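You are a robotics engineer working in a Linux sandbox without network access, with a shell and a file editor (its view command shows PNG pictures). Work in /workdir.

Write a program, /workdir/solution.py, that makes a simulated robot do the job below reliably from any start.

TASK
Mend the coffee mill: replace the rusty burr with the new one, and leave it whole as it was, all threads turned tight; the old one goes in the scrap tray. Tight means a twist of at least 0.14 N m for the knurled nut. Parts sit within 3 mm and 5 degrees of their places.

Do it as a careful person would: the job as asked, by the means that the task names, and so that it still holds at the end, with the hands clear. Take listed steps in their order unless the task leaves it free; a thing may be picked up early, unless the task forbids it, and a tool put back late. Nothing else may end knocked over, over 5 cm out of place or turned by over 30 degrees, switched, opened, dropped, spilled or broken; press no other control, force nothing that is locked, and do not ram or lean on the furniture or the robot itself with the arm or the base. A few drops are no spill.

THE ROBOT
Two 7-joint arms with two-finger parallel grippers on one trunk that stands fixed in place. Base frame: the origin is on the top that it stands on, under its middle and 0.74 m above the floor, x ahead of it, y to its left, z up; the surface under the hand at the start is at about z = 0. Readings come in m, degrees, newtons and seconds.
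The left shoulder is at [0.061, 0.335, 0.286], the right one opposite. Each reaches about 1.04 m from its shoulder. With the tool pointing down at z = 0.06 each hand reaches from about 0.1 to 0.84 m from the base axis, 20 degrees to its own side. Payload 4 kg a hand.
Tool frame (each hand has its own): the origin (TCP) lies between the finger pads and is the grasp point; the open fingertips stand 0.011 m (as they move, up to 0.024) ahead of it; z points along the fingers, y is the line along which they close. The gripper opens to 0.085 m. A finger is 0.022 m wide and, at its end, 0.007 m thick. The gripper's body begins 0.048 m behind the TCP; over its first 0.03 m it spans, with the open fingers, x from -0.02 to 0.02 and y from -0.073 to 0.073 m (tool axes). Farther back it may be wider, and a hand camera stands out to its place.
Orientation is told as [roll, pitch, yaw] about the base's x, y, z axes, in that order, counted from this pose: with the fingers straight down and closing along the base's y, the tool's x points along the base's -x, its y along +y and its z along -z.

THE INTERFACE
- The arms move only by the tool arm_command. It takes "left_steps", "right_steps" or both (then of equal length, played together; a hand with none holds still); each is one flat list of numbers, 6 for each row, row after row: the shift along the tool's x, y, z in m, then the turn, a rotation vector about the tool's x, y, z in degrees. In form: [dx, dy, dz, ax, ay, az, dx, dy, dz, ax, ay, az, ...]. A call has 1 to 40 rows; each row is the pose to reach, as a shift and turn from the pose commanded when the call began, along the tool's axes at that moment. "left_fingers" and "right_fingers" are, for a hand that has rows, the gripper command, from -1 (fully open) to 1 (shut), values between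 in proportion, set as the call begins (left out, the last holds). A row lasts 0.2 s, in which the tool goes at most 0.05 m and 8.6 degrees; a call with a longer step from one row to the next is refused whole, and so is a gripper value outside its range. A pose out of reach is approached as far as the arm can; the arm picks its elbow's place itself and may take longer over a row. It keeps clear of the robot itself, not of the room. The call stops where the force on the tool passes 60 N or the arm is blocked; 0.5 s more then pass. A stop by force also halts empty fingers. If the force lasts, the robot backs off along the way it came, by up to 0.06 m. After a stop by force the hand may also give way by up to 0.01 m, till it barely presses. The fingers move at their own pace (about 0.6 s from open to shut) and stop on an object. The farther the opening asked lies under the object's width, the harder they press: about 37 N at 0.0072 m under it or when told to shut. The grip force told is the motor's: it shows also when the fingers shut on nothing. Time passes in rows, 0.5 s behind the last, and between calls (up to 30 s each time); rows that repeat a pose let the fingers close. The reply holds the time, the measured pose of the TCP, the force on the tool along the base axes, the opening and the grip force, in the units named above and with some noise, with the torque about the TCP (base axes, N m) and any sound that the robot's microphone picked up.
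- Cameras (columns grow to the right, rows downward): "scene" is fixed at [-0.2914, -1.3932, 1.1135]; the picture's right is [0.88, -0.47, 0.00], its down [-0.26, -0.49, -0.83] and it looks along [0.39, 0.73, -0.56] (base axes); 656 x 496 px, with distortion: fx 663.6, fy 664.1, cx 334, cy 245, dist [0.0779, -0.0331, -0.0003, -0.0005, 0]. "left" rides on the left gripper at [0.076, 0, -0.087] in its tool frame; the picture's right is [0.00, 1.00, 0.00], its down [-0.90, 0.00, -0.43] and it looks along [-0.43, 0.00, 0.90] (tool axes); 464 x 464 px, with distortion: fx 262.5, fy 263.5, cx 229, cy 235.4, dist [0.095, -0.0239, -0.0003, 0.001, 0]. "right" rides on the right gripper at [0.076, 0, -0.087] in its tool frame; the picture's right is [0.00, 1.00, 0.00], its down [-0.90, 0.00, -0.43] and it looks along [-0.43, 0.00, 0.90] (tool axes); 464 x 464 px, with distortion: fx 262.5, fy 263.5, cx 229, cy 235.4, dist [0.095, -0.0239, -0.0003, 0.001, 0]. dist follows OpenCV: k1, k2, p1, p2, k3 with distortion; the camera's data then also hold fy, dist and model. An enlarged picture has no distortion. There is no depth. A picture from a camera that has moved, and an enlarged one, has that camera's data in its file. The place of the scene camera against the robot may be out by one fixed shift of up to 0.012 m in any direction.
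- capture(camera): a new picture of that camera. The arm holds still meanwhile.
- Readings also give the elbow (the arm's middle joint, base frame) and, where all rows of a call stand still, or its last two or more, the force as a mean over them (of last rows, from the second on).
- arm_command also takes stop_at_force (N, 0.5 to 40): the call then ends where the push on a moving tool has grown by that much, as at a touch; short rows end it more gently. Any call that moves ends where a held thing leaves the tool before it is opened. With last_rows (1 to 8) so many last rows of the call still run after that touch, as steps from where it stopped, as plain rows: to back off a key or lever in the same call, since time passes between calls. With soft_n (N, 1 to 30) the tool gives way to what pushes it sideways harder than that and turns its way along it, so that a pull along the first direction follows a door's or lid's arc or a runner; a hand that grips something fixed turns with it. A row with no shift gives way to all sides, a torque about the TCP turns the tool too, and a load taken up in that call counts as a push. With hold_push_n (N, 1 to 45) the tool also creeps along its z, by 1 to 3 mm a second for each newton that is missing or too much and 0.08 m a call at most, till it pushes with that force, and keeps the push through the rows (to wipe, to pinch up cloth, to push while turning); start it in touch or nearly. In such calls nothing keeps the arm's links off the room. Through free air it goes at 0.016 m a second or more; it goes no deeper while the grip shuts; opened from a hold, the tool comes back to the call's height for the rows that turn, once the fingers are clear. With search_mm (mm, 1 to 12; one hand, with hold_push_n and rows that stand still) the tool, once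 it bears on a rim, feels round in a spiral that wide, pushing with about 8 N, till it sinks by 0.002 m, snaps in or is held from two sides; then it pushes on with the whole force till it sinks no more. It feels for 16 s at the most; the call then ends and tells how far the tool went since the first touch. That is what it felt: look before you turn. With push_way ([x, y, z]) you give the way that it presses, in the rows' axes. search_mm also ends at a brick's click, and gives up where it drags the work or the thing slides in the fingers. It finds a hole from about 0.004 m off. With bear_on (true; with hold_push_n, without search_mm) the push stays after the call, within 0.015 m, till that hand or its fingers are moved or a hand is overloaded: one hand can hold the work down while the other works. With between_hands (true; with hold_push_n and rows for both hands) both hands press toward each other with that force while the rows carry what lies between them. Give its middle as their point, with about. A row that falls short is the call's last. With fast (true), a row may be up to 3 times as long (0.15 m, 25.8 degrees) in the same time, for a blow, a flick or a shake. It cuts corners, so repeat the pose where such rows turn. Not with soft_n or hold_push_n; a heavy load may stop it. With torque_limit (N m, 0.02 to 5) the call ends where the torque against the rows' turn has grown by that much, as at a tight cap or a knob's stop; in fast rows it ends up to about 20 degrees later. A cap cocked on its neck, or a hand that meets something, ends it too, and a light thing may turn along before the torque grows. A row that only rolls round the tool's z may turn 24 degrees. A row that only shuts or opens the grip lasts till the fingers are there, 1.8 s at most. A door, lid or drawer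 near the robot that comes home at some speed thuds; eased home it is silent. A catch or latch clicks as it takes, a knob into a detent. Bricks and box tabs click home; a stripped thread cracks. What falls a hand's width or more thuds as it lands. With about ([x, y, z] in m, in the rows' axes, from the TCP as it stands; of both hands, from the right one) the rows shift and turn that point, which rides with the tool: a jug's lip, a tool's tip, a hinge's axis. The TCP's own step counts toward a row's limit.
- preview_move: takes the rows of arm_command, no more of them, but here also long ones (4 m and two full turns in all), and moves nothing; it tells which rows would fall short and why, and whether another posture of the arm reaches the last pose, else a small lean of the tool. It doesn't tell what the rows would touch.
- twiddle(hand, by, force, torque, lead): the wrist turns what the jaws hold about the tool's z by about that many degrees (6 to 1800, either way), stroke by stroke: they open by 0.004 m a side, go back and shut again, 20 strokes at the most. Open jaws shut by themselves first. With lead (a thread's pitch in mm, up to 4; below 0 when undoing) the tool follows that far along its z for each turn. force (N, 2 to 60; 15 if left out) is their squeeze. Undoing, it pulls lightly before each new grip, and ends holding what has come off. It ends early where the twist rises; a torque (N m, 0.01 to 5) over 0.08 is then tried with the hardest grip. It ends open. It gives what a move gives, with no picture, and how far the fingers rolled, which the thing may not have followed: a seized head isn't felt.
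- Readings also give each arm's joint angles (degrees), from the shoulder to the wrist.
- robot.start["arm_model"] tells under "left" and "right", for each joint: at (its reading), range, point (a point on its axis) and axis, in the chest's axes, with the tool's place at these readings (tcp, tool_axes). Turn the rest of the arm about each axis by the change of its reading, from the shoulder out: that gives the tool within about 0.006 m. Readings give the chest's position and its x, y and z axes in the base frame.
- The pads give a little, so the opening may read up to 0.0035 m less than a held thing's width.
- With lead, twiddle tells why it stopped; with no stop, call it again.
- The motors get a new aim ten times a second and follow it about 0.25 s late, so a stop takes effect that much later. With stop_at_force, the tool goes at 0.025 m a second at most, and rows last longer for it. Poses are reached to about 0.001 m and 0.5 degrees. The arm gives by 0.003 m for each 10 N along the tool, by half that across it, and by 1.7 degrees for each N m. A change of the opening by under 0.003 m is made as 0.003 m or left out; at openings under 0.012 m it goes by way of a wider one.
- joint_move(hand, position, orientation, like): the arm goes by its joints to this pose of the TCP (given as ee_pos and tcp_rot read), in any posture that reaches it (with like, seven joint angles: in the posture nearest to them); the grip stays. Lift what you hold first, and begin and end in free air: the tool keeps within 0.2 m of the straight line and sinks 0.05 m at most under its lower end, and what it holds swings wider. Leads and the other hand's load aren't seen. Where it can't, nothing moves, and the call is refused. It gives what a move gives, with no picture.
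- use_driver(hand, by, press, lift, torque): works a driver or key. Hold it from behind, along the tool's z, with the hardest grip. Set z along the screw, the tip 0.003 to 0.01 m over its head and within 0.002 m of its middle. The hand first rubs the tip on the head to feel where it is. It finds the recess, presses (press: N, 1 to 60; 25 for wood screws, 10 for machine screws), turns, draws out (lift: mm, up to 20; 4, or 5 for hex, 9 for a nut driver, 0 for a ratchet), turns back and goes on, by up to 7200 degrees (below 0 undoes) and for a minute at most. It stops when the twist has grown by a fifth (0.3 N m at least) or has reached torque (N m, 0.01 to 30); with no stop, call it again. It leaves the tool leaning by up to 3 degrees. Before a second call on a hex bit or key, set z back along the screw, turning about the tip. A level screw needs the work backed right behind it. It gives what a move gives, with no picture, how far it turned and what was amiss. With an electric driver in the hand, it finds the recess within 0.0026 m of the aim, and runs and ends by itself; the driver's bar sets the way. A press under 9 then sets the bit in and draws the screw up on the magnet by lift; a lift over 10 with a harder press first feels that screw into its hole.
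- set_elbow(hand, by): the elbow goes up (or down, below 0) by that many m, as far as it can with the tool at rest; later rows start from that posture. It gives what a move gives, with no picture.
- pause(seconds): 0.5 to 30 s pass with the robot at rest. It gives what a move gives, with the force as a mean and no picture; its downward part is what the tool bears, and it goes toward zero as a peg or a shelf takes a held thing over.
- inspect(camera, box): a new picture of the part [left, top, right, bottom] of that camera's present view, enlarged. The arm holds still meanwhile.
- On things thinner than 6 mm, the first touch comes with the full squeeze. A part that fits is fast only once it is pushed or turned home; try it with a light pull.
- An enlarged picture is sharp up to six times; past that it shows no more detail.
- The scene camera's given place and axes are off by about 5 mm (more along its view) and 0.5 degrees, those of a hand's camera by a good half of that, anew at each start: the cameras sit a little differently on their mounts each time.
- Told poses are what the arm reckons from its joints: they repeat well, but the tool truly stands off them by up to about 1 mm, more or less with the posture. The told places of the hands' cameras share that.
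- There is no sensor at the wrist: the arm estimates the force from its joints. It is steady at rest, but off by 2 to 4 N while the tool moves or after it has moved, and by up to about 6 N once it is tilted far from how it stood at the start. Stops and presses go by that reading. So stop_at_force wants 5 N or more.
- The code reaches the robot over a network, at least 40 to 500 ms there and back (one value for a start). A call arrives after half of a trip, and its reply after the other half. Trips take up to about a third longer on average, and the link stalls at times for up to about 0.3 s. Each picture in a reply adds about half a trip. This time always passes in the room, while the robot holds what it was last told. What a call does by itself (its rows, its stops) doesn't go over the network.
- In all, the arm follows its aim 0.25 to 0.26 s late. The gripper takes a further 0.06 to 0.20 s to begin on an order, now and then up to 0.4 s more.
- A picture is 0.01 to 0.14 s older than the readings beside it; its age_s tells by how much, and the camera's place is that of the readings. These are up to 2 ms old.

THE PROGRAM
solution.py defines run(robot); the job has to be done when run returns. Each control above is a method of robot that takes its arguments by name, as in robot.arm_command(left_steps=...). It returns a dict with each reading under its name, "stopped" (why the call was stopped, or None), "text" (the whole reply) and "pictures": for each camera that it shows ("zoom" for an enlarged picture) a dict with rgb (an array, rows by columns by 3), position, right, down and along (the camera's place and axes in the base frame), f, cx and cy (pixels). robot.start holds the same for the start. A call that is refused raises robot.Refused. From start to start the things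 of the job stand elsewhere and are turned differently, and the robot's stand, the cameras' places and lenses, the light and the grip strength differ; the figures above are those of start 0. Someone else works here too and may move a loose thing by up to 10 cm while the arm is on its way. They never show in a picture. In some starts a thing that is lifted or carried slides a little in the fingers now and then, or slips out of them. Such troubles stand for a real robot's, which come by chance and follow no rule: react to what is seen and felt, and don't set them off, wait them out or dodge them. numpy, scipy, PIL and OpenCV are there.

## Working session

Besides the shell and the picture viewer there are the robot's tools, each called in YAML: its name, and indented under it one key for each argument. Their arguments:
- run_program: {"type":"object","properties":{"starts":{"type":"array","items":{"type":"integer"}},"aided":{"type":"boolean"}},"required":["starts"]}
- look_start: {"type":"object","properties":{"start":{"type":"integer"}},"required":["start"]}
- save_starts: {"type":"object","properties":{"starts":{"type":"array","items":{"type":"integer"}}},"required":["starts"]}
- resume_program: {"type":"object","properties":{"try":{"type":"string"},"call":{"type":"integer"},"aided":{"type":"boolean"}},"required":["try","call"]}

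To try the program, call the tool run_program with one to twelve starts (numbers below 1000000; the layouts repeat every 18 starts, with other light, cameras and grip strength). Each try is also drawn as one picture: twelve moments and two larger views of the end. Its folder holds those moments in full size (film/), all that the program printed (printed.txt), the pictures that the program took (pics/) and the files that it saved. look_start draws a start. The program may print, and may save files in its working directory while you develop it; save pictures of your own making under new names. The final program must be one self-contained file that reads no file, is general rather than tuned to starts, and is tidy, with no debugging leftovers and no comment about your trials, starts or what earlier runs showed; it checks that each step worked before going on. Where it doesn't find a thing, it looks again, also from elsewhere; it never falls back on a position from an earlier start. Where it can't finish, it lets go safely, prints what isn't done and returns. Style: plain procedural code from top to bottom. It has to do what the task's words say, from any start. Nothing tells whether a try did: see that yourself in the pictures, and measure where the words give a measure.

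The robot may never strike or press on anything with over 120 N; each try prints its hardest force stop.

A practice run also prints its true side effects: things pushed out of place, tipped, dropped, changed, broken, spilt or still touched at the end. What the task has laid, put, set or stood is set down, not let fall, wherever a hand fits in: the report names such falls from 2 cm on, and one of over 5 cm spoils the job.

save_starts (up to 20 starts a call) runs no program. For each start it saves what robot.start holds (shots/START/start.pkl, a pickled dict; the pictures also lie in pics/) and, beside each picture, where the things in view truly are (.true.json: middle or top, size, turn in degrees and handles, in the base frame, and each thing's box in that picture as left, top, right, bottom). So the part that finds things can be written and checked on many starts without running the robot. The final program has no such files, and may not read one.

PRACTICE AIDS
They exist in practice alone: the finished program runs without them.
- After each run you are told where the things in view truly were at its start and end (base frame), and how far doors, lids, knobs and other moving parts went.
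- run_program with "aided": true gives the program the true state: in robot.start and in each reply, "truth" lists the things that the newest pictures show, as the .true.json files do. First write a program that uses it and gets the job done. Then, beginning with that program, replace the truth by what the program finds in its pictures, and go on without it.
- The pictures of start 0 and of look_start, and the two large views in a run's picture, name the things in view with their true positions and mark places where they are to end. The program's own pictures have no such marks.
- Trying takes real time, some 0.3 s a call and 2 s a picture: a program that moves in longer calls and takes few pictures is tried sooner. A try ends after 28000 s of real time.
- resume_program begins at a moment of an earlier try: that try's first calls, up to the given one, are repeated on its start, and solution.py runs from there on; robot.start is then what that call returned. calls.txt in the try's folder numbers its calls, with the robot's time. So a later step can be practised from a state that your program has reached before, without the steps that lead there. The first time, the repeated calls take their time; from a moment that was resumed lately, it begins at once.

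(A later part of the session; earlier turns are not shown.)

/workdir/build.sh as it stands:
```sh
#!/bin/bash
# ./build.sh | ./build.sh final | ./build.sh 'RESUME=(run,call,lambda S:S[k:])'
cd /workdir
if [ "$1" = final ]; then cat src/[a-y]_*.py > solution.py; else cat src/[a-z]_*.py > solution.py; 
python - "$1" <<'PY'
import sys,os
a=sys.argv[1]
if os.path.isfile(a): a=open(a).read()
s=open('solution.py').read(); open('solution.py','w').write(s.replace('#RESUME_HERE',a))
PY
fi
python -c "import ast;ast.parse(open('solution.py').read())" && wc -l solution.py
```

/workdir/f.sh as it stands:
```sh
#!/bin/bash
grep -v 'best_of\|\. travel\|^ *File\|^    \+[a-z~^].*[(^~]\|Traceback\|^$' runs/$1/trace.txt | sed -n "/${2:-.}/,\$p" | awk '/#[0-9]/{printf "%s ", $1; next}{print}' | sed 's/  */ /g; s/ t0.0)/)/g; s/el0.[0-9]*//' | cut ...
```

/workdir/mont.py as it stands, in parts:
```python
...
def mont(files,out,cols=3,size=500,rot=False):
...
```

resume_program:
  try: "058_start64"
  call: 255
  aided: true

```text
start 64: the program ran to its end; ended at 896 s after 139 calls; force stops 0; side effects: none; picture: runs/060_start64/film.png
truly, at the start (base frame, m): coffee mill middle [0.243, -0.079, 0.103], turned -32.0 degrees; grounds drawer middle [0.234, -0.095, 0.044], turned -32.0 degrees; new burr middle [0.22, 0.124, 0.041], turned -139.0 degrees; copper hopper middle [0.243, -0.079, 0.144], turned -32.0 degrees; mill crank middle [0.281, -0.103, 0.201], turned -32.0 degrees; knurled nut middle [0.243, -0.08, 0.205], turned -32.0 degrees; rusty burr middle [0.243, -0.08, 0.154], turned -32.0 degrees; handmill scrap top [0.79, -0.13, 0.004], turned -10.0 degrees; stoneware weight middle [0.345, 0.253, 0.013], turned -90.0 degrees; leaflet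 middle [0.579, -0.168, 0.133], turned -95.0 degrees; press grid middle [0.36, 0.34, 0.016], turned -90.0 degrees; screw lid middle [0.255, 0.325, 0.022], turned -90.0 degrees; orange t-shirt middle [0.757, 0.231, 0.036], its own corners (two of the hem, then the upper outer ends) [[0.836, 0.235, 0.005], [0.764, 0.227, 0.005], [0.708, 0.329, 0.005], [0.812, 0.154, 0.005]], the middle of its top edge [0.673, 0.254, 0.009], 20% lying open
truly, at the end (base frame, m): coffee mill middle [0.243, -0.08, 0.103], turned -32.0 degrees; copper hopper middle [0.369, -0.261, 0.031], turned -97.0 degrees; mill crank middle [0.455, 0.156, 0.019], turned 31.0 degrees; rusty burr middle [0.79, -0.129, 0.045], turned 153.0 degrees; handmill scrap top [0.79, -0.13, 0.004], turned -10.0 degrees; scrap tray middle [0.79, -0.13, 0.014], turned -10.0 degrees; leaflet middle [0.579, -0.168, 0.133], turned -95.0 degrees; orange t-shirt middle [0.757, 0.231, 0.036], its own corners (two of the hem, then the upper outer ends) [[0.836, 0.235, 0.005], [0.764, 0.227, 0.005], [0.708, 0.329, 0.005], [0.812, 0.154, 0.005]], the middle of its top edge [0.673, 0.254, 0.009], 20% lying open; enamel basin middle [0.76, 0.24, 0.04], turned 90.0 degrees
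The rusty burr is not in the fingers; looking for it.
  from [389 -92   0] call 267
  search rusty burr 0 [ 337 -130    0]  | true 336,-129 z[-0.006, 0.05] y80.0 t88
  from [310 139   0] call 338
  search rusty burr 0 [311 139   0]  | true 310,141 z[-0.02, 0.048] y17.0 t100
  from [359 180  82] call 363
  search rusty burr up [377 163   0]  | true 379,163 z[0.0, 0.082] y173.0 t0
```

resume_program:
  try: "058_start68"
  call: 406
  aided: true

```text
start 68: the program ran to its end; ended at 905 s after 27 calls; force stops 0; side effects: none; picture: runs/061_start68/film.png
truly, at the start (base frame, m): coffee mill middle [0.428, 0.258, 0.103], turned -141.0 degrees; grounds drawer middle [0.416, 0.272, 0.044], turned -141.0 degrees; new burr middle [0.623, 0.195, 0.041], turned -164.0 degrees; copper hopper middle [0.428, 0.258, 0.144], turned -141.0 degrees; mill crank middle [0.393, 0.231, 0.201], turned -141.0 degrees; knurled nut middle [0.428, 0.258, 0.205], turned -141.0 degrees; rusty burr middle [0.428, 0.258, 0.154], turned -141.0 degrees; leaflet middle [0.304, -0.142, 0.133], turned 179.0 degrees
truly, at the end (base frame, m): coffee mill middle [0.428, 0.259, 0.103], turned -141.0 degrees; grounds drawer middle [0.416, 0.272, 0.044], turned -141.0 degrees; new burr middle [0.623, 0.195, 0.041], turned -164.0 degrees; copper hopper middle [0.611, -0.02, 0.031], turned -121.0 degrees; mill crank middle [0.43, 0.06, 0.019], turned 180.0 degrees; knurled nut middle [0.528, 0.101, 0.009], turned 73.0 degrees; rusty burr middle [0.319, -0.347, 0.018], turned -153.0 degrees; handmill scrap top [0.319, -0.344, 0.004], turned -101.0 degrees; scrap tray middle [0.319, -0.344, 0.014], turned -101.0 degrees; leaflet middle [0.303, -0.156, 0.133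], turned 180.0 degrees; orange t-shirt middle [0.681, -0.307, 0.036], its own corners (two of the hem, then the upper outer ends) [[0.685, -0.386, 0.005], [0.677, -0.314, 0.005], [0.779, -0.258, 0.005], [0.604, -0.362, 0.005]], the middle of its top edge [0.704, -0.223, 0.009], 20% lying open; enamel basin middle [0.69, -0.31, 0.04], turned 0.0 degrees
```

resume_program:
  try: "058_start62"
  call: 193
  aided: true

```text
start 62: the program ran to its end; ended at 481 s after 63 calls; force stops 0; side effects: none; picture: runs/062_start62/film.png
truly, at the start (base frame, m): coffee mill middle [0.183, -0.076, 0.103], turned -143.0 degrees; grounds drawer middle [0.172, -0.062, 0.044], turned -143.0 degrees; new burr middle [0.067, 0.101, 0.041], turned 81.0 degrees; copper hopper middle [0.183, -0.076, 0.144], turned -143.0 degrees; mill crank middle [0.148, -0.102, 0.201], turned -143.0 degrees; knurled nut middle [0.183, -0.076, 0.205], turned -143.0 degrees; rusty burr middle [0.183, -0.076, 0.154], turned -143.0 degrees; handmill scrap top [0.74, -0.08, 0.004], turned -10.0 degrees; leaflet middle [0.42, -0.152, 0.133], turned -82.0 degrees; orange t-shirt middle [0.707, 0.281, 0.036], its own corners (two of the hem, then the upper outer ends) [[0.786, 0.286, 0.005], [0.714, 0.278, 0.005], [0.657, 0.379, 0.005], [0.762, 0.204, 0.005]], the middle of its top edge [0.622, 0.304, 0.009], 20% lying open; scrap tray middle [0.74, -0.08, 0.014], turned -10.0 degrees; enamel basin middle [0.71, 0.29, 0.04], turned 90.0 degrees
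truly, at the end (base frame, m): coffee mill middle [0.183, -0.076, 0.103], turned -143.0 degrees; grounds drawer middle [0.172, -0.062, 0.044], turned -143.0 degrees; new burr middle [0.067, 0.101, 0.041], turned 81.0 degrees; copper hopper middle [0.183, -0.076, 0.144], turned -143.0 degrees; mill crank middle [0.416, 0.163, 0.019], turned 107.0 degrees; knurled nut middle [0.19, 0.139, 0.009], turned 64.0 degrees; rusty burr middle [0.183, -0.076, 0.154], turned -144.0 degrees; leaflet middle [0.423, -0.153, 0.133], turned -82.0 degrees; stoneware weight middle [0.295, 0.303, 0.013], turned -90.0 degrees; press grid middle [0.31, 0.39, 0.016], turned -90.0 degrees; screw lid middle [0.205, 0.375, 0.022], turned -90.0 degrees
  from [430 161   0] call 208
  search crank 0 [433 164   0]  | true 432,164 z[-0.004, 0.03] y100.0 t82
  from [422 166  50] call 245
  search crank up [428 123   0]  | true 416,163 z[0.0, 0.038] y107.0 t0
```

resume_program:
  try: "058_start67"
  call: 178
  aided: true

```text
start 67: the program ran to its end; ended at 379 s after 52 calls; force stops 0; side effects: none; picture: runs/063_start67/film.png
truly, at the start (base frame, m): coffee mill middle [0.228, -0.067, 0.103], turned -92.0 degrees; grounds drawer middle [0.21, -0.066, 0.044], turned -92.0 degrees; new burr middle [0.281, 0.076, 0.041], turned 91.0 degrees; copper hopper middle [0.228, -0.067, 0.144], turned -92.0 degrees; mill crank middle [0.226, -0.111, 0.201], turned -92.0 degrees; knurled nut middle [0.228, -0.067, 0.205], turned -92.0 degrees; rusty burr middle [0.228, -0.067, 0.154], turned -92.0 degrees; handmill scrap top [0.79, -0.13, 0.004], turned -10.0 degrees; leaflet middle [0.47, -0.254, 0.133], turned -82.0 degrees
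truly, at the end (base frame, m): coffee mill middle [0.228, -0.067, 0.103], turned -92.0 degrees; grounds drawer middle [0.21, -0.066, 0.044], turned -92.0 degrees; new burr middle [0.281, 0.076, 0.041], turned 91.0 degrees; copper hopper middle [0.532, 0.091, 0.031], turned -3.0 degrees; knurled nut middle [0.17, 0.101, 0.009], turned 127.0 degrees; rusty burr middle [0.783, -0.134, 0.045], turned -95.0 degrees; handmill scrap top [0.79, -0.13, 0.004], turned -10.0 degrees; scrap tray middle [0.79, -0.13, 0.014], turned -10.0 degrees; leaflet middle [0.47, -0.254, 0.133], turned -82.0 degrees; orange t-shirt middle [0.757, 0.231, 0.036], its own corners (two of the hem, then the upper outer ends) [[0.836, 0.236, 0.005], [0.764, 0.228, 0.005], [0.708, 0.329, 0.005], [0.812, 0.154, 0.005]], the middle of its top edge [0.672, 0.254, 0.009], 20% lying open; enamel basin middle [0.76, 0.24, 0.04], turned 90.0 degrees
  search rusty burr up [534  90  27]  | true 535,84 z[0.025, 0.113] y-97.0 t8
```

```bash
cd /workdir && ls runs | tail -8 && ./f.sh 060_start64 "." 34 | cut -c1-190
```

```text
058_start67
058_start68
058_start69
059_start65
060_start64
061_start68
062_start62
063_start67
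#0 STATE 256 ('scrap_rusty_burr', ())
> scrap_rusty_burr []
 > turn_over [rusty burr]
 > lay_handy [rusty burr]
 > grasp [rusty burr]
#1 #2 . closer_look [right rusty burr P(388.7,-92.1,0.0 y174.9)] -> [P(388.2,-91.4,0.0 y174.6) 0.0067] | true 336,-129 z[-0.006, 0.05] y80.0 t88
#3 . closer_look [right rusty burr P(388.7,-92.1,0.0 y174.9)] -> [P(388.4,-92.2,0.0 y175.2) 0.0045] | true 336,-129 z[-0.006, 0.05] y80.0 t88
#4 . closer_look [right rusty burr P(388.7,-92.1,0.0 y174.9)] -> [P(388.7,-91.3,0.0 y173.9) 0.0053] | true 336,-129 z[-0.006, 0.05] y80.0 t88
#5 . closer_look [right rusty burr P(388.7,-92.1,0.0 y174.9)] -> [P(389.0,-91.2,0.0 y174.5) 0.0052] | true 336,-129 z[-0.006, 0.05] y80.0 t88
<run_path>.Lost: rusty burr
 ! grasp Lost('rusty burr')
 ! lay_handy Lost('rusty burr')
 ! turn_over Lost('rusty burr')
 ! scrap_rusty_burr Lost('rusty burr')
SLIP rusty burr P(388.7,-92.1,0.0 y174.9) t=566.6 r T(416.1,-128.4,339.7 y-54 l0.0) F[-0.5, 1.1, -2.3] o0.0851 g0.1  None
STATE 269 ('find_again', ('rusty burr',))
> is_on_spindle [rusty burr]
#6 #7 #8 #9 #10 #11 #12 . closer_look [right mill P(243.0,-79.9,0.0 y-32.2)] -> [P(242.1,-79.9,0.0 y-32.1) 0.9199] | true 243,-80 z[0.0, 0.206] y-32.0 t0
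< is_on_spindle -> False t=596.4 r T(279.9,-105.7,339.8 y-36 l0.1) F[-0.9, 1.7, -1.6] o0.0851 g0.0  
#13 #14 #15 #16 #17 #18 best_rest [0.389, -0.092, 0.0] -> 0.0000 None
#19 #20 #21 #22 #23 #24 best_rest [0.242, -0.08, 0.113] -> 0.0000 None
#25 #26 #27 #28 #29 #30 best_rest [0.369, -0.261, 0.027] -> 0.0000 None
#31 . newly_covered [rusty burr ] -> [[0.373, -0.134, 0.0]] t=689.7 r T(280.7,-106.9,339.8 y-36 l0.3) F[-0.2, 0.7, -1.6] o0.0851 g0.1  
#32 #33 #34 #35 #36 #37 best_rest [0.373, -0.134, 0.0] -> 0.7275 P(336.9,-130.5,0.0 y164.9)
STATE 324 ('scrap_rusty_burr', ())
> scrap_rusty_burr []
 > turn_over [rusty burr]
 > lay_handy [rusty burr]
 > grasp [rusty burr]
#38 #39 . closer_look [right rusty burr P(336.9,-130.5,0.0 y164.9)] -> [P(335.2,-129.5,0.0 y164.3) 0.7002] | true 336,-129 z[-0.006, 0.05] y80.0 t88
 . lower [T(339.1,-130.6,28.1 y164 l16.0)] -> -0.0000 t=742.2 r T(339.4,-130.8,28.1 y164 l16.0) F[1.7, -1.2, -2.7] o0.0368 g0.2  
 < grasp -> None t=743.6 r T(339.2,-130.8,28.2 y164 l15.6) F[0.9, -0.5, -1.3] o0.0173 g38.3  
 . check_hold [] -> True | true 336,-129 z[-0.006, 0.05] y80.0 t88
 . carry [P(310.0,140.0,40.0 y140.0)] -> True t=754.6 r T(311.6,138.5,69.2 y140 l16.3) F[-0.4, 0.7, -3.2] o0.0173 g37.4  
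```

```bash
cd /workdir && rm -rf my/src_v8 && cp -r src my/src_v8 && ./build.sh final && awk 'length>120' solution.py; python - <<'E'
import ast,re
s=open('solution.py').read(); t=ast.parse(s)
names=[n.name for n in t.body if isinstance(n,(ast.FunctionDef,ast.ClassDef))]
for n in t.body:
    if isinstance(n,ast.Assign):
        names+=[x.id for tg in n.targets for x in ast.walk(tg) if isinstance(x,ast.Name)]
    if isinstance(n,(ast.Import,ast.ImportFrom)): names+=[(a.asname or a.name) for a in n.names]
print('unused:',[n for n in names if len(re.findall(r'\b'+n+r'\b',s))<2])
print('dups:',{n for n in names if names.count(n)>1})
for f in [n for n in ast.walk(t) if isinstance(n,ast.FunctionDef)]:
    used={x.id for x in ast.walk(f) if isinstance(x,ast.Name) and isinstance(x.ctx,ast.Load)}
    st={x.id for x in ast.walk(f) if isinstance(x,ast.Name) and isinstance(x.ctx,ast.Store)}|{a.arg for a in f.args.args}
    if st-used-{'_'}: print(f.name,st-used-{'_'})
E
grep -n -i "truth\|open(\|pickle\|trace\|start [0-9]\|debug" solution.py
```

```text
1735 solution.py
unused: ['run']
dups: set()
```

run_program:
  starts: [70,71,72,73,74,75,76,77,78,79,80,81]
  aided: false

```text
start 70: the program ran to its end; ended at 679 s after 422 calls; force stops 0; side effects: none; picture: runs/064_start70/film.png
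truly, at the start (base frame, m): coffee mill middle [0.137, -0.145, 0.103], turned -56.0 degrees; new burr middle [0.325, -0.099, 0.041], turned -65.0 degrees; copper hopper middle [0.137, -0.145, 0.144], turned -56.0 degrees; mill crank middle [0.161, -0.182, 0.201], turned -56.0 degrees; knurled nut middle [0.137, -0.145, 0.205], turned -56.0 degrees; rusty burr middle [0.137, -0.145, 0.154], turned -56.0 degrees; handmill scrap top [0.79, -0.23, 0.004], turned -10.0 degrees; leaflet middle [0.537, -0.293, 0.133], turned -76.0 degrees
truly, at the end (base frame, m): coffee mill middle [0.137, -0.145, 0.103], turned -56.0 degrees; grounds drawer middle [0.122, -0.155, 0.044], turned -56.0 degrees; new burr middle [0.137, -0.145, 0.154], turned -145.0 degrees; copper hopper middle [0.138, -0.146, 0.144], turned -55.0 degrees; mill crank middle [0.162, -0.181, 0.201], turned -56.0 degrees; knurled nut middle [0.137, -0.145, 0.205], turned -161.0 degrees; rusty burr middle [0.79, -0.229, 0.045], turned -2.0 degrees; handmill scrap top [0.79, -0.23, 0.004], turned -10.0 degrees
The mill is mended; its nut took a twist of 0.42 N m.

start 71: the program ran to its end; ended at 695 s after 446 calls; force stops 0; side effects: none; picture: runs/064_start71/film.png
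truly, at the start (base frame, m): coffee mill middle [0.2, 0.031, 0.103], turned -106.0 degrees; grounds drawer middle [0.183, 0.036, 0.044], turned -106.0 degrees; new burr middle [0.361, 0.103, 0.041], turned -166.0 degrees; copper hopper middle [0.2, 0.031, 0.144], turned -106.0 degrees; mill crank middle [0.188, -0.011, 0.201], turned -106.0 degrees; knurled nut middle [0.2, 0.031, 0.205], turned -106.0 degrees; rusty burr middle [0.2, 0.031, 0.154], turned -106.0 degrees; handmill scrap top [0.79, -0.03, 0.004], turned -10.0 degrees; leaflet middle [0.499, -0.175, 0.133], turned -90.0 degrees; stoneware weight middle [0.345, 0.353, 0.013], turned -90.0 degrees; press grid middle [0.36, 0.44, 0.016], turned -90.0 degrees; screw lid middle [0.255, 0.425, 0.022], turned -90.0 degrees
truly, at the end (base frame, m): coffee mill middle [0.2, 0.032, 0.103], turned -106.0 degrees; grounds drawer middle [0.183, 0.036, 0.044], turned -106.0 degrees; new burr middle [0.201, 0.032, 0.154], turned 167.0 degrees; copper hopper middle [0.201, 0.032, 0.144], turned -104.0 degrees; mill crank middle [0.189, -0.01, 0.201], turned -105.0 degrees; knurled nut middle [0.2, 0.032, 0.205], turned 51.0 degrees; rusty burr middle [0.791, -0.031, 0.045], turned -111.0 degrees; handmill scrap top [0.79, -0.03, 0.004], turned -10.0 degrees
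The mill is mended; its nut took a twist of 0.47 N m.

start 72: the program ran to its end; ended at 648 s after 377 calls; force stops 0; side effects: none; picture: runs/064_start72/film.png
truly, at the start (base frame, m): coffee mill middle [0.306, -0.002, 0.103], turned -112.0 degrees; grounds drawer middle [0.289, 0.004, 0.044], turned -112.0 degrees; new burr middle [0.2, 0.155, 0.041], turned -74.0 degrees; copper hopper middle [0.306, -0.002, 0.144], turned -112.0 degrees; mill crank middle [0.29, -0.043, 0.201], turned -112.0 degrees; knurled nut middle [0.306, -0.002, 0.205], turned -112.0 degrees; rusty burr middle [0.306, -0.002, 0.154], turned -112.0 degrees; handmill scrap top [0.79, -0.13, 0.004], turned -10.0 degrees; leaflet middle [0.537, -0.244, 0.133], turned -85.0 degrees; stoneware weight middle [0.345, 0.253, 0.013], turned -90.0 degrees
truly, at the end (base frame, m): coffee mill middle [0.306, -0.002, 0.103], turned -112.0 degrees; grounds drawer middle [0.289, 0.004, 0.044], turned -112.0 degrees; new burr middle [0.306, -0.002, 0.154], turned -111.0 degrees; copper hopper middle [0.306, -0.002, 0.144], turned -112.0 degrees; mill crank middle [0.29, -0.042, 0.201], turned -112.0 degrees; knurled nut middle [0.306, -0.002, 0.205], turned 114.0 degrees; rusty burr middle [0.791, -0.129, 0.045], turned -108.0 degrees; handmill scrap top [0.79, -0.13, 0.004], turned -10.0 degrees
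The mill is mended; its nut took a twist of 0.61 N m.

start 73: the program ran to its end; ended at 735 s after 402 calls; force stops 0; side effects: none; picture: runs/064_start73/film.png
truly, at the start (base frame, m): coffee mill middle [0.311, 0.001, 0.103], turned -82.0 degrees; grounds drawer middle [0.293, -0.001, 0.044], turned -82.0 degrees; new burr middle [0.24, 0.166, 0.041], turned 53.0 degrees; copper hopper middle [0.311, 0.001, 0.144], turned -82.0 degrees; mill crank middle [0.317, -0.042, 0.201], turned -82.0 degrees; knurled nut middle [0.311, 0.001, 0.205], turned -82.0 degrees; rusty burr middle [0.311, 0.001, 0.154], turned -82.0 degrees; handmill scrap top [0.79, -0.13, 0.004], turned -10.0 degrees; leaflet middle [0.564, -0.208, 0.133], turned -100.0 degrees; stoneware weight middle [0.345, 0.253, 0.013], turned -90.0 degrees
truly, at the end (base frame, m): coffee mill middle [0.311, 0.001, 0.103], turned -82.0 degrees; grounds drawer middle [0.293, -0.001, 0.044], turned -82.0 degrees; new burr middle [0.31, 0.002, 0.154], turned 10.0 degrees; copper hopper middle [0.311, 0.002, 0.144], turned -83.0 degrees; mill crank middle [0.317, -0.042, 0.201], turned -82.0 degrees; knurled nut middle [0.311, 0.001, 0.205], turned 180.0 degrees; rusty burr middle [0.791, -0.129, 0.045], turned -72.0 degrees; handmill scrap top [0.79, -0.13, 0.004], turned -10.0 degrees
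The mill is mended; its nut took a twist of 0.67 N m.

start 74: the program ran to its end; ended at 1503 s after 705 calls; force stops 0; side effects: none; picture: runs/064_start74/film.png
truly, at the start (base frame, m): coffee mill middle [0.145, 0.098, 0.103], turned -79.0 degrees; grounds drawer middle [0.127, 0.095, 0.044], turned -79.0 degrees; new burr middle [0.312, 0.032, 0.041], turned 2.0 degrees; copper hopper middle [0.145, 0.098, 0.144], turned -79.0 degrees; mill crank middle [0.154, 0.055, 0.201], turned -79.0 degrees; knurled nut middle [0.145, 0.098, 0.205], turned -79.0 degrees; rusty burr middle [0.145, 0.098, 0.154], turned -79.0 degrees; handmill scrap top [0.79, -0.03, 0.004], turned -10.0 degrees; leaflet middle [0.491, -0.152, 0.133], turned -96.0 degrees
truly, at the end (base frame, m): coffee mill middle [0.145, 0.098, 0.103], turned -79.0 degrees; grounds drawer middle [0.127, 0.095, 0.044], turned -79.0 degrees; new burr middle [0.145, 0.099, 0.154], turned 13.0 degrees; copper hopper middle [0.146, 0.099, 0.144], turned -78.0 degrees; mill crank middle [0.155, 0.056, 0.199], turned -77.0 degrees; knurled nut middle [0.168, 0.105, 0.154], turned 66.0 degrees
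The nut is not in the fingers; looking for it.
Could not find the nut again: the nut is nowhere to be seen.
Could not find the nut again: the nut is nowhere to be seen.
Could not find the nut again: the nut is nowhere to be seen.
Not done: find the nut again; put on the nut and turn it tight; check the mill.

start 75: the program ran to its end; ended at 728 s after 454 calls; force stops 0; side effects: none; picture: runs/064_start75/film.png
truly, at the start (base frame, m): coffee mill middle [0.272, -0.058, 0.103], turned -58.0 degrees; grounds drawer middle [0.257, -0.068, 0.044], turned -58.0 degrees; new burr middle [0.18, 0.166, 0.041], turned 15.0 degrees; copper hopper middle [0.272, -0.058, 0.144], turned -58.0 degrees; mill crank middle [0.296, -0.095, 0.201], turned -58.0 degrees; knurled nut middle [0.272, -0.058, 0.205], turned -58.0 degrees; rusty burr middle [0.272, -0.058, 0.154], turned -58.0 degrees; leaflet middle [0.529, -0.084, 0.133], turned -94.0 degrees
truly, at the end (base frame, m): coffee mill middle [0.272, -0.058, 0.103], turned -58.0 degrees; grounds drawer middle [0.257, -0.067, 0.044], turned -58.0 degrees; new burr middle [0.272, -0.057, 0.154], turned 33.0 degrees; copper hopper middle [0.273, -0.057, 0.144], turned -57.0 degrees; mill crank middle [0.295, -0.094, 0.201], turned -58.0 degrees; knurled nut middle [0.272, -0.058, 0.205], turned 154.0 degrees; rusty burr middle [0.789, -0.029, 0.045], turned -96.0 degrees
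The mill is mended; its nut took a twist of 0.55 N m.

start 76: the program ran to its end; ended at 718 s after 382 calls; force stops 0; side effects: none; picture: runs/064_start76/film.png
truly, at the start (base frame, m): coffee mill middle [0.161, 0.084, 0.103], turned -123.0 degrees; new burr middle [0.299, -0.022, 0.041], turned -102.0 degrees; copper hopper middle [0.161, 0.084, 0.144], turned -123.0 degrees; mill crank middle [0.138, 0.047, 0.201], turned -123.0 degrees; knurled nut middle [0.161, 0.084, 0.205], turned -123.0 degrees; rusty burr middle [0.161, 0.084, 0.154], turned -123.0 degrees; handmill scrap top [0.79, -0.03, 0.004], turned -10.0 degrees; leaflet middle [0.471, -0.127, 0.133], turned -90.0 degrees; stoneware weight middle [0.345, 0.353, 0.013], turned -90.0 degrees
truly, at the end (base frame, m): coffee mill middle [0.161, 0.084, 0.103], turned -123.0 degrees; new burr middle [0.162, 0.085, 0.154], turned 148.0 degrees; copper hopper middle [0.161, 0.085, 0.144], turned -123.0 degrees; mill crank middle [0.138, 0.048, 0.201], turned -124.0 degrees; knurled nut middle [0.161, 0.084, 0.205], turned 40.0 degrees; rusty burr middle [0.791, -0.028, 0.045], turned -143.0 degrees; handmill scrap top [0.79, -0.03, 0.004], turned -10.0 degrees
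The mill is mended; its nut took a twist of 0.46 N m.

start 77: the program ran to its end; ended at 738 s after 451 calls; force stops 0; side effects: none; picture: runs/064_start77/film.png
truly, at the start (base frame, m): coffee mill middle [0.626, 0.467, 0.103], turned 153.0 degrees; grounds drawer middle [0.634, 0.483, 0.044], turned 153.0 degrees; new burr middle [0.791, 0.491, 0.041], turned 40.0 degrees; copper hopper middle [0.626, 0.467, 0.144], turned 153.0 degrees; mill crank middle [0.587, 0.487, 0.201], turned 153.0 degrees; knurled nut middle [0.626, 0.467, 0.205], turned 153.0 degrees; rusty burr middle [0.626, 0.467, 0.154], turned 153.0 degrees; leaflet middle [0.363, 0.237, 0.133], turned 140.0 degrees; orange t-shirt middle [0.512, -0.168, 0.036], its own corners (two of the hem, then the upper outer ends) [[0.459, -0.227, 0.005], [0.505, -0.171, 0.005], [0.616, -0.203, 0.005], [0.419, -0.153, 0.005]], the middle of its top edge [0.588, -0.125, 0.009], 20% lying open; enamel basin middle [0.516, -0.177, 0.04], turned -45.0 degrees; red mailer left lid wing middle [0.573, -0.486, 0.002], turned to 0.0 degrees (shut 90.0, open 0.0); red mailer left back ear middle [0.507, -0.542, 0.002], turned to 0.0 degrees (shut 90.0, open 0.0); red mailer left inner wall middle [0.387, -0.543, 0.002], turned to 0.0 degrees (shut 90.0, open 0.0); leaflet middle [0.819, -0.425, 0.133], turned -45.0 degrees; red mailer left wall top middle [0.412, -0.568, 0.002], turned to 0.0 degrees (shut 90.0, open 0.0); red mailer tuck flap middle [0.702, -0.5, 0.002], turned to -0.0 degrees (shut 90.0, open 0.0)
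truly, at the end (base frame, m): coffee mill middle [0.625, 0.467, 0.103], turned 153.0 degrees; grounds drawer middle [0.634, 0.483, 0.044], turned 153.0 degrees; new burr middle [0.625, 0.467, 0.154], turned 62.0 degrees; copper hopper middle [0.625, 0.466, 0.144], turned 151.0 degrees; mill crank middle [0.587, 0.488, 0.201], turned 151.0 degrees; knurled nut middle [0.625, 0.467, 0.205], turned 48.0 degrees; rusty burr middle [0.234, 0.063, 0.045], turned 152.0 degrees
truly, parts that move: red mailer left lid wing turns from 90 (shut) to 0 (open) degrees: 0 at the start, 0 to 0 on the way, 0 at the end; red mailer left back ear turns from 90 (shut) to 0 (open) degrees: 0 at the start, 0 to 0 on the way, 0 at the end; red mailer left inner wall turns from 90 (shut) to 0 (open) degrees: 0 at the start, 0 to 0 on the way, 0 at the end; red mailer left wall top turns from 90 (shut) to 0 (open) degrees: 0 at the start, 0 to 0 on the way, 0 at the end; red mailer tuck flap turns from 90 (shut) to 0 (open) degrees: -0 at the start, -0 to -0 on the way, -0 at the end
The mill is mended; its nut took a twist of 0.50 N m.

start 78: the program ran to its end; ended at 747 s after 458 calls; force stops 0; side effects: none; picture: runs/064_start78/film.png
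truly, at the start (base frame, m): coffee mill middle [0.202, -0.056, 0.103], turned -93.0 degrees; grounds drawer middle [0.184, -0.055, 0.044], turned -93.0 degrees; new burr middle [0.196, 0.175, 0.041], turned 7.0 degrees; copper hopper middle [0.202, -0.056, 0.144], turned -93.0 degrees; mill crank middle [0.199, -0.1, 0.201], turned -93.0 degrees; knurled nut middle [0.202, -0.056, 0.205], turned -93.0 degrees; rusty burr middle [0.202, -0.056, 0.154], turned -93.0 degrees; leaflet middle [0.566, -0.067, 0.133], turned -97.0 degrees; stoneware weight middle [0.345, 0.353, 0.013], turned -90.0 degrees
truly, at the end (base frame, m): coffee mill middle [0.201, -0.056, 0.103], turned -93.0 degrees; grounds drawer middle [0.183, -0.055, 0.044], turned -93.0 degrees; new burr middle [0.202, -0.056, 0.154], turned -1.0 degrees; copper hopper middle [0.201, -0.056, 0.144], turned -55.0 degrees; mill crank middle [0.2, -0.1, 0.201], turned -92.0 degrees; knurled nut middle [0.201, -0.056, 0.205], turned 91.0 degrees
The hopper is not in the fingers; looking for it.
The mill is mended; its nut took a twist of 0.39 N m.

start 79: the program ran to its end; ended at 676 s after 378 calls; force stops 0; side effects: none; picture: runs/064_start79/film.png
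truly, at the start (base frame, m): coffee mill middle [0.631, 0.506, 0.103], turned 107.0 degrees; grounds drawer middle [0.648, 0.512, 0.044], turned 107.0 degrees; new burr middle [0.843, 0.411, 0.041], turned 134.0 degrees; copper hopper middle [0.631, 0.506, 0.144], turned 107.0 degrees; mill crank middle [0.618, 0.548, 0.201], turned 107.0 degrees; knurled nut middle [0.631, 0.506, 0.205], turned 107.0 degrees; rusty burr middle [0.631, 0.506, 0.154], turned 107.0 degrees; handmill scrap top [0.269, 0.099, 0.004], turned -145.0 degrees; leaflet middle [0.349, 0.402, 0.133], turned 134.0 degrees; scrap tray middle [0.269, 0.099, 0.014], turned -145.0 degrees; orange t-shirt middle [0.547, -0.133, 0.036], its own corners (two of the hem, then the upper outer ends) [[0.494, -0.192, 0.005], [0.54, -0.135, 0.005], [0.651, -0.167, 0.005], [0.454, -0.117, 0.005]], the middle of its top edge [0.623, -0.09, 0.009], 20% lying open; enamel basin middle [0.552, -0.141, 0.04], turned -45.0 degrees
truly, at the end (base frame, m): coffee mill middle [0.631, 0.506, 0.103], turned 107.0 degrees; grounds drawer middle [0.648, 0.511, 0.044], turned 107.0 degrees; new burr middle [0.631, 0.506, 0.154], turned 109.0 degrees; copper hopper middle [0.631, 0.506, 0.144], turned 105.0 degrees; mill crank middle [0.618, 0.547, 0.201], turned 107.0 degrees; knurled nut middle [0.631, 0.506, 0.205], turned -4.0 degrees; rusty burr middle [0.268, 0.098, 0.045], turned 98.0 degrees; handmill scrap top [0.269, 0.099, 0.004], turned -145.0 degrees
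The mill is mended; its nut took a twist of 0.45 N m.

start 80: the program ran to its end; ended at 774 s after 450 calls; force stops 0; side effects: none; picture: runs/064_start80/film.png
truly, at the start (base frame, m): coffee mill middle [0.183, -0.076, 0.103], turned -143.0 degrees; grounds drawer middle [0.172, -0.062, 0.044], turned -143.0 degrees; new burr middle [0.067, 0.101, 0.041], turned 81.0 degrees; copper hopper middle [0.183, -0.076, 0.144], turned -143.0 degrees; mill crank middle [0.148, -0.102, 0.201], turned -143.0 degrees; knurled nut middle [0.183, -0.076, 0.205], turned -143.0 degrees; rusty burr middle [0.183, -0.076, 0.154], turned -143.0 degrees; handmill scrap top [0.74, -0.08, 0.004], turned -10.0 degrees; leaflet middle [0.42, -0.152, 0.133], turned -82.0 degrees
truly, at the end (base frame, m): coffee mill middle [0.183, -0.076, 0.103], turned -143.0 degrees; grounds drawer middle [0.172, -0.062, 0.044], turned -143.0 degrees; new burr middle [0.183, -0.076, 0.154], turned 128.0 degrees; copper hopper middle [0.184, -0.076, 0.144], turned -143.0 degrees; mill crank middle [0.148, -0.102, 0.201], turned -143.0 degrees; knurled nut middle [0.183, -0.076, 0.205], turned 103.0 degrees; rusty burr middle [0.74, -0.08, 0.045], turned -108.0 degrees; handmill scrap top [0.74, -0.08, 0.004], turned -10.0 degrees
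The mill is mended; its nut took a twist of 0.52 N m.

start 81: the program ran to its end; ended at 754 s after 411 calls; force stops 0; side effects: none; picture: runs/064_start81/film.png
truly, at the start (base frame, m): coffee mill middle [0.231, -0.046, 0.103], turned -133.0 degrees; grounds drawer middle [0.218, -0.034, 0.044], turned -133.0 degrees; new burr middle [0.129, 0.125, 0.041], turned -48.0 degrees; copper hopper middle [0.231, -0.046, 0.144], turned -133.0 degrees; mill crank middle [0.201, -0.078, 0.201], turned -133.0 degrees; knurled nut middle [0.231, -0.046, 0.205], turned -133.0 degrees; rusty burr middle [0.231, -0.046, 0.154], turned -133.0 degrees; leaflet middle [0.508, -0.172, 0.133], turned -89.0 degrees; stoneware weight middle [0.295, 0.303, 0.013], turned -90.0 degrees; screw lid middle [0.205, 0.375, 0.022], turned -90.0 degrees
truly, at the end (base frame, m): coffee mill middle [0.231, -0.046, 0.103], turned -133.0 degrees; grounds drawer middle [0.218, -0.034, 0.044], turned -133.0 degrees; new burr middle [0.231, -0.046, 0.154], turned -41.0 degrees; copper hopper middle [0.231, -0.045, 0.144], turned -130.0 degrees; mill crank middle [0.201, -0.078, 0.201], turned -132.0 degrees; knurled nut middle [0.231, -0.046, 0.205], turned 24.0 degrees
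The mill is mended; its nut took a twist of 0.50 N m.
```

View /workdir/runs/064_start74/film.png

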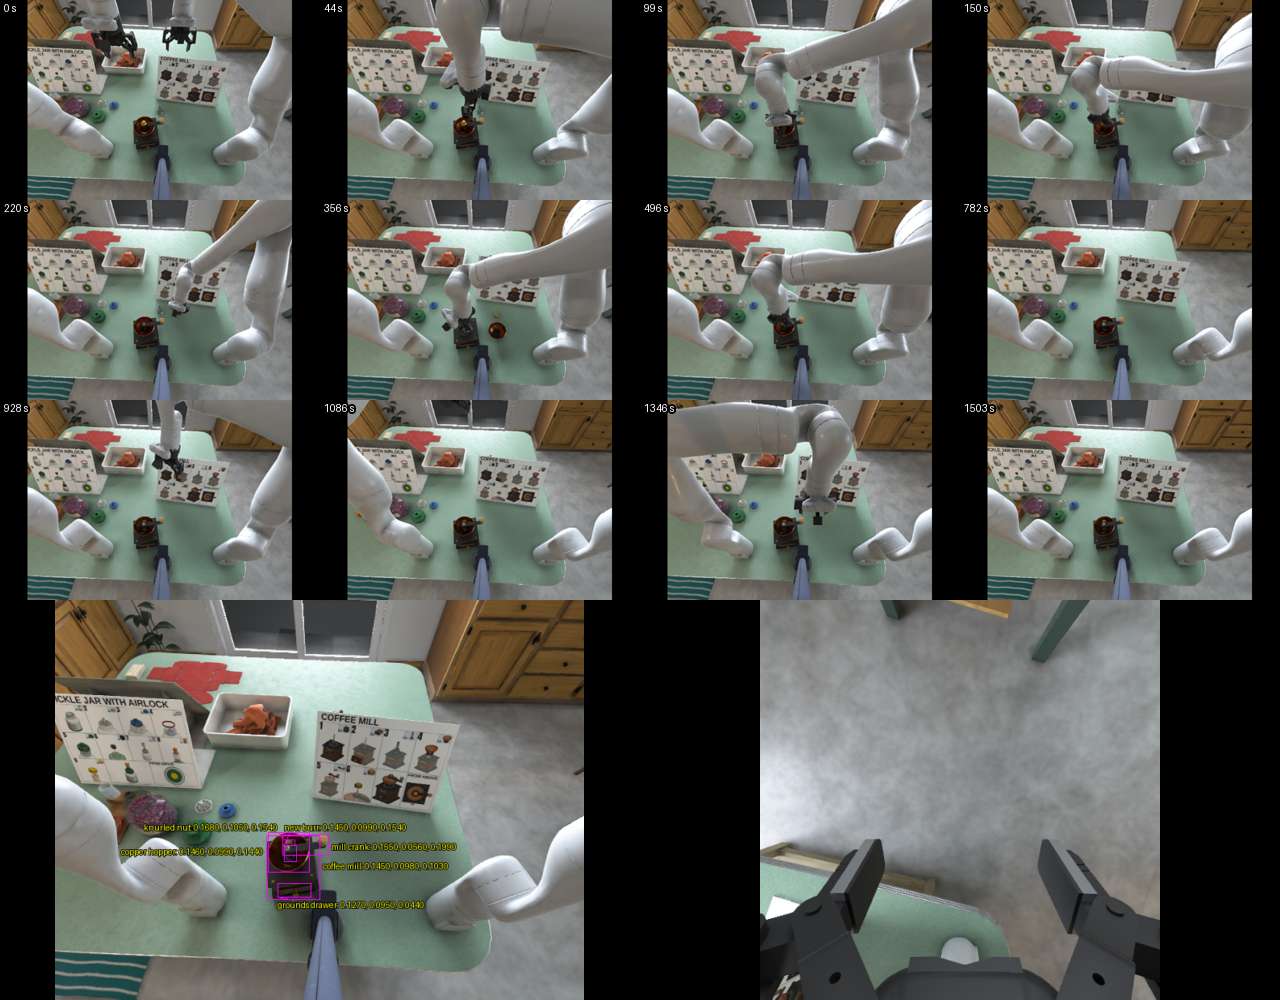

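```bash
cd /workdir; cat runs/064_start74/printed.txt; ls runs/064_start74/pics | grep png | wc -l; awk '{printf "%s:%s:%s ", $1,$2,substr($4,1,3)} NR%12==0{print ""}' runs/064_start74/calls.txt | sed -n 19,32p; ls runs/064_start74/pics | grep png | sed -n 90,140p | tr '\n' ' '
```

```text
The nut is not in the fingers; looking for it.
Could not find the nut again: the nut is nowhere to be seen.
Could not find the nut again: the nut is nowhere to be seen.
Could not find the nut again: the nut is nowhere to be seen.
Not done: find the nut again; put on the nut and turn it tight; check the mill.
293
217:385.1:arm 218:385.2:ins 219:385.5:ins 220:387.0:arm 221:392.6:arm 222:392.7:ins 223:394.0:arm 224:395.6:arm 225:395.7:ins 226:396.0:ins 227:396.2:ins 228:398.1:arm 
229:403.4:joi 230:403.5:ins 231:403.8:ins 232:404.9:arm 233:410.1:joi 234:411.1:arm 235:411.2:cap 236:411.4:ins 237:413.7:arm 238:413.9:ins 239:415.2:arm 240:417.9:arm 
241:419.6:arm 242:421.0:arm 243:421.1:ins 244:424.4:arm 245:424.5:ins 246:424.8:ins 247:426.3:arm 248:428.5:arm 249:428.6:ins 250:429.8:arm 251:431.2:arm 252:431.4:ins 
253:431.7:cap 254:432.0:ins 255:432.4:ins 256:432.7:ins 257:433.0:ins 258:433.4:ins 259:433.9:ins 260:435.3:arm 261:436.2:joi 262:437.1:arm 263:437.2:cap 264:437.4:ins 
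265:437.9:ins 266:439.5:arm 267:439.6:ins 268:439.9:ins 269:441.1:arm 270:443.5:arm 271:444.8:arm 272:445.6:arm 273:446.6:arm 274:448.0:arm 275:448.1:ins 276:448.5:ins 
277:450.3:arm 278:452.7:joi 279:453.5:arm 280:453.7:cap 281:453.9:ins 282:454.0:cap 283:454.2:ins 284:456.3:arm 285:456.4:ins 286:457.3:arm 287:459.8:arm 288:461.0:arm 
289:462.7:arm 290:462.8:ins 291:466.3:arm 292:466.4:ins 293:466.8:ins 294:468.3:arm 295:469.5:arm 296:469.6:ins 297:473.5:arm 298:474.3:arm 299:475.5:arm 300:481.9:arm 
301:487.7:arm 302:488.5:arm 303:489.7:arm 304:496.1:arm 305:501.5:arm 306:502.3:arm 307:503.5:arm 308:509.9:arm 309:515.3:arm 310:516.1:arm 311:517.3:arm 312:518.5:arm 
313:520.1:arm 314:521.3:arm 315:522.2:arm 316:527.4:joi 317:527.5:cap 318:527.7:ins 319:533.5:joi 320:533.6:cap 321:533.8:ins 322:544.5:joi 323:544.6:cap 324:544.7:ins 
325:546.4:arm 326:552.1:joi 327:552.9:arm 328:553.1:cap 329:554.0:arm 330:555.9:joi 331:556.0:cap 332:556.2:ins 333:561.4:joi 334:561.5:cap 335:561.7:ins 336:571.5:joi 
337:571.7:cap 338:571.8:ins 339:573.6:arm 340:579.7:joi 341:579.8:cap 342:580.7:arm 343:582.5:joi 344:582.8:cap 345:583.0:ins 346:588.6:joi 347:588.7:cap 348:588.9:ins 
349:599.4:joi 350:599.5:cap 351:599.7:ins 352:601.4:arm 353:607.0:joi 354:607.2:cap 355:607.3:ins 356:613.0:joi 357:613.1:cap 358:613.3:ins 359:623.8:joi 360:623.9:cap 
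361:624.1:ins 362:625.7:arm 363:627.6:joi 364:628.6:arm 365:628.7:cap 366:629.6:arm 367:635.3:joi 368:636.1:arm 369:636.2:cap 370:637.2:arm 371:645.3:joi 372:645.4:cap 
373:653.6:joi 374:660.2:joi 375:661.0:arm 376:661.1:cap 377:661.4:ins 378:667.2:joi 379:667.3:cap 380:667.5:ins 381:678.2:joi 382:678.3:cap 383:678.5:ins 384:679.5:arm 
272_zoom.png 274_zoom.png 280_zoom.png 282_zoom.png 283_zoom.png 286_zoom.png 289_zoom.png 290_right.png 291_zoom.png 292_zoom.png 293_zoom.png 294_zoom.png 295_zoom.png 296_zoom.png 300_right.png 301_zoom.png 302_zoom.png 304_zoom.png 305_zoom.png 313_zoom.png 314_zoom.png 318_right.png 319_zoom.png 320_right.png 321_zoom.png 323_zoom.png 328_zoom.png 331_zoom.png 332_zoom.png 335_zoom.png 358_right.png 359_zoom.png 361_right.png 362_zoom.png 364_right.png 365_zoom.png 369_right.png 373_right.png 374_zoom.png 376_right.png 377_zoom.png 379_right.png 380_zoom.png 383_right.png 386_right.png 387_zoom.png 390_right.png 391_zoom.png 393_right.png 394_zoom.png 397_right.png 
```

```bash
cd /workdir && python - <<'E'
import cv2,mont
fs=['328_zoom','331_zoom','332_zoom','335_zoom','358_right','359_zoom','373_right','376_right']
ims=[]
for f in fs:
    im=cv2.imread(f'runs/064_start74/pics/{f}.png'); cv2.putText(im,f,(3,25),0,0.9,(0,255,255),2); ims.append(im)
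mont.mont(ims,'my/a.png',4,330)
E
cp solution.py my/final_064.py
cat > solution.py <<'E'
def run(robot):
    def show(r):
        print({k:r[k] for k in ('t','right_ee_pos','right_tcp_rot','right_contact_force','right_wrist_torque','right_opening','right_finger_force','stopped') if k in r})
    show(robot.start)
    print(robot.start.get('text','')[:900])
    show(robot.pause(seconds=0.5))
    r=robot.capture(camera='right')
    for t in r.get('truth',[]):
        if t['name'] in('knurled nut','coffee mill','mill crank'): print({k:t[k] for k in t if k in('name','centre','foot_top_z','tilt','yaw')})
E
```

```text
(no output)
```

View /workdir/my/a.png

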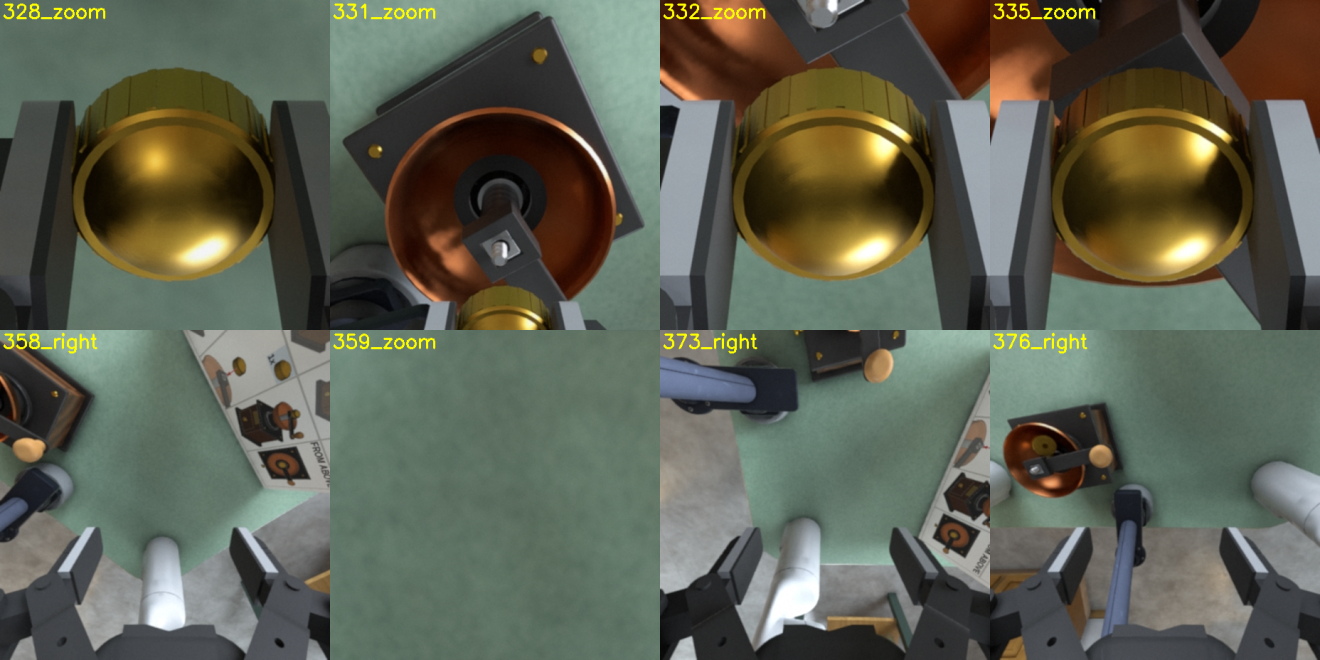

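resume_program:
  try: "064_start74"
  call: 295
  aided: true

```text
start 74: the program ran to its end; ended at 471 s after 2 calls; force stops 0; side effects: handmill nut is still touched; picture: runs/065_start74/film.png
truly, at the start (base frame, m): coffee mill middle [0.145, 0.098, 0.103], turned -79.0 degrees; grounds drawer middle [0.127, 0.095, 0.044], turned -79.0 degrees; new burr middle [0.312, 0.032, 0.041], turned 2.0 degrees; copper hopper middle [0.145, 0.098, 0.144], turned -79.0 degrees; mill crank middle [0.154, 0.055, 0.201], turned -79.0 degrees; knurled nut middle [0.145, 0.098, 0.205], turned -79.0 degrees; rusty burr middle [0.145, 0.098, 0.154], turned -79.0 degrees; handmill scrap top [0.79, -0.03, 0.004], turned -10.0 degrees; leaflet middle [0.491, -0.152, 0.133], turned -96.0 degrees
truly, at the end (base frame, m): coffee mill middle [0.145, 0.098, 0.103], turned -79.0 degrees; grounds drawer middle [0.127, 0.095, 0.044], turned -79.0 degrees; new burr middle [0.146, 0.098, 0.154], turned 14.0 degrees; copper hopper middle [0.146, 0.099, 0.144], turned -77.0 degrees; mill crank middle [0.156, 0.056, 0.2], turned -76.0 degrees; knurled nut middle [0.146, 0.1, 0.215], turned 159.0 degrees; rusty burr middle [0.792, -0.031, 0.045], turned -110.0 degrees; handmill scrap top [0.79, -0.03, 0.004], turned -10.0 degrees; stoneware weight middle [0.345, 0.353, 0.013], turned -90.0 degrees; screw lid middle [0.255, 0.425, 0.022], turned -90.0 degrees; leaflet middle [0.491, -0.152, 0.133], turned -96.0 degrees
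{'t': 469.5, 'right_ee_pos': [0.146, 0.1002, 0.2324], 'right_tcp_rot': [-0.1, 1.6, -107.4], 'right_contact_force': [0.1, -0.2, 5.0], 'right_wrist_torque': [0.09, 0.03, 0.26], 'right_opening': 0.028, 'right_finger_force': 43.7, 'stopped': None}
t: 469.5
left_ee_pos: [0.1697, 0.7411, 0.4799]
left_tcp_rot: [0.1, 20.2, -104.8]
left_contact_force: [0.7, -1.3, -1.5]
left_wrist_torque: [0.35, 0.17, 0.23]
left_opening: 0.0852
left_finger_force: 0.1
left_joint angles: [-64.3, 1.2, 11.4, 77.1, -0.4, 81.5, 0.5]
left_elbow: [0.0589, 0.3411, 0.706]
right_ee_pos: [0.146, 0.1002, 0.2324]
right_tcp_rot: [-0.1, 1.6, -107.4]
right_contact_force: [0.1, -0.2, 5.0]
right_wrist_torque: [0.09, 0.03, 0.26]
right_opening: 0.028
right_finger_force: 43.7
right_joint angles: [74.7, 20.8, -5.3, 95.3, 2.2, 62.4, -8.0]
right_elbow: [0.105, -0.1879, 0.6791]
right joints allow a turn about the tool's z of: [210.0, -240.0]
chest position: [0.0001, -0.0001, 0.2858]
chest axes: [[1.0, 0.0, 0.0], [0.0, 1.0, 0.0], [0.0, 0.0, 1.0]]
head pan, tilt: [3.0, 57.6]
{'t': 470.6, 'right_ee_pos': [0.146, 0.1002, 0.2324], 'right_tcp_rot': [-0.1, 1.6, -107.4], 'right_contact_force': [0.0, -0.2, 4.9], 'right_wrist_torque': [0.1, 0.01, 0.26], 'right_opening': 0.028, 'right_finger_force': 43.7, 'stopped': None}
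{'name': 'coffee mill', 'centre': [0.145, 0.098, 0.103], 'yaw': -79.0, 'tilt': 0, 'foot_top_z': [0.0, 0.206]}
{'name': 'mill crank', 'centre': [0.156, 0.056, 0.2], 'yaw': -76.0, 'tilt': 4, 'foot_top_z': [0.177, 0.223]}
{'name': 'knurled nut', 'centre': [0.146, 0.1, 0.215], 'yaw': 159.0, 'tilt': 1, 'foot_top_z': [0.206, 0.224]}
```

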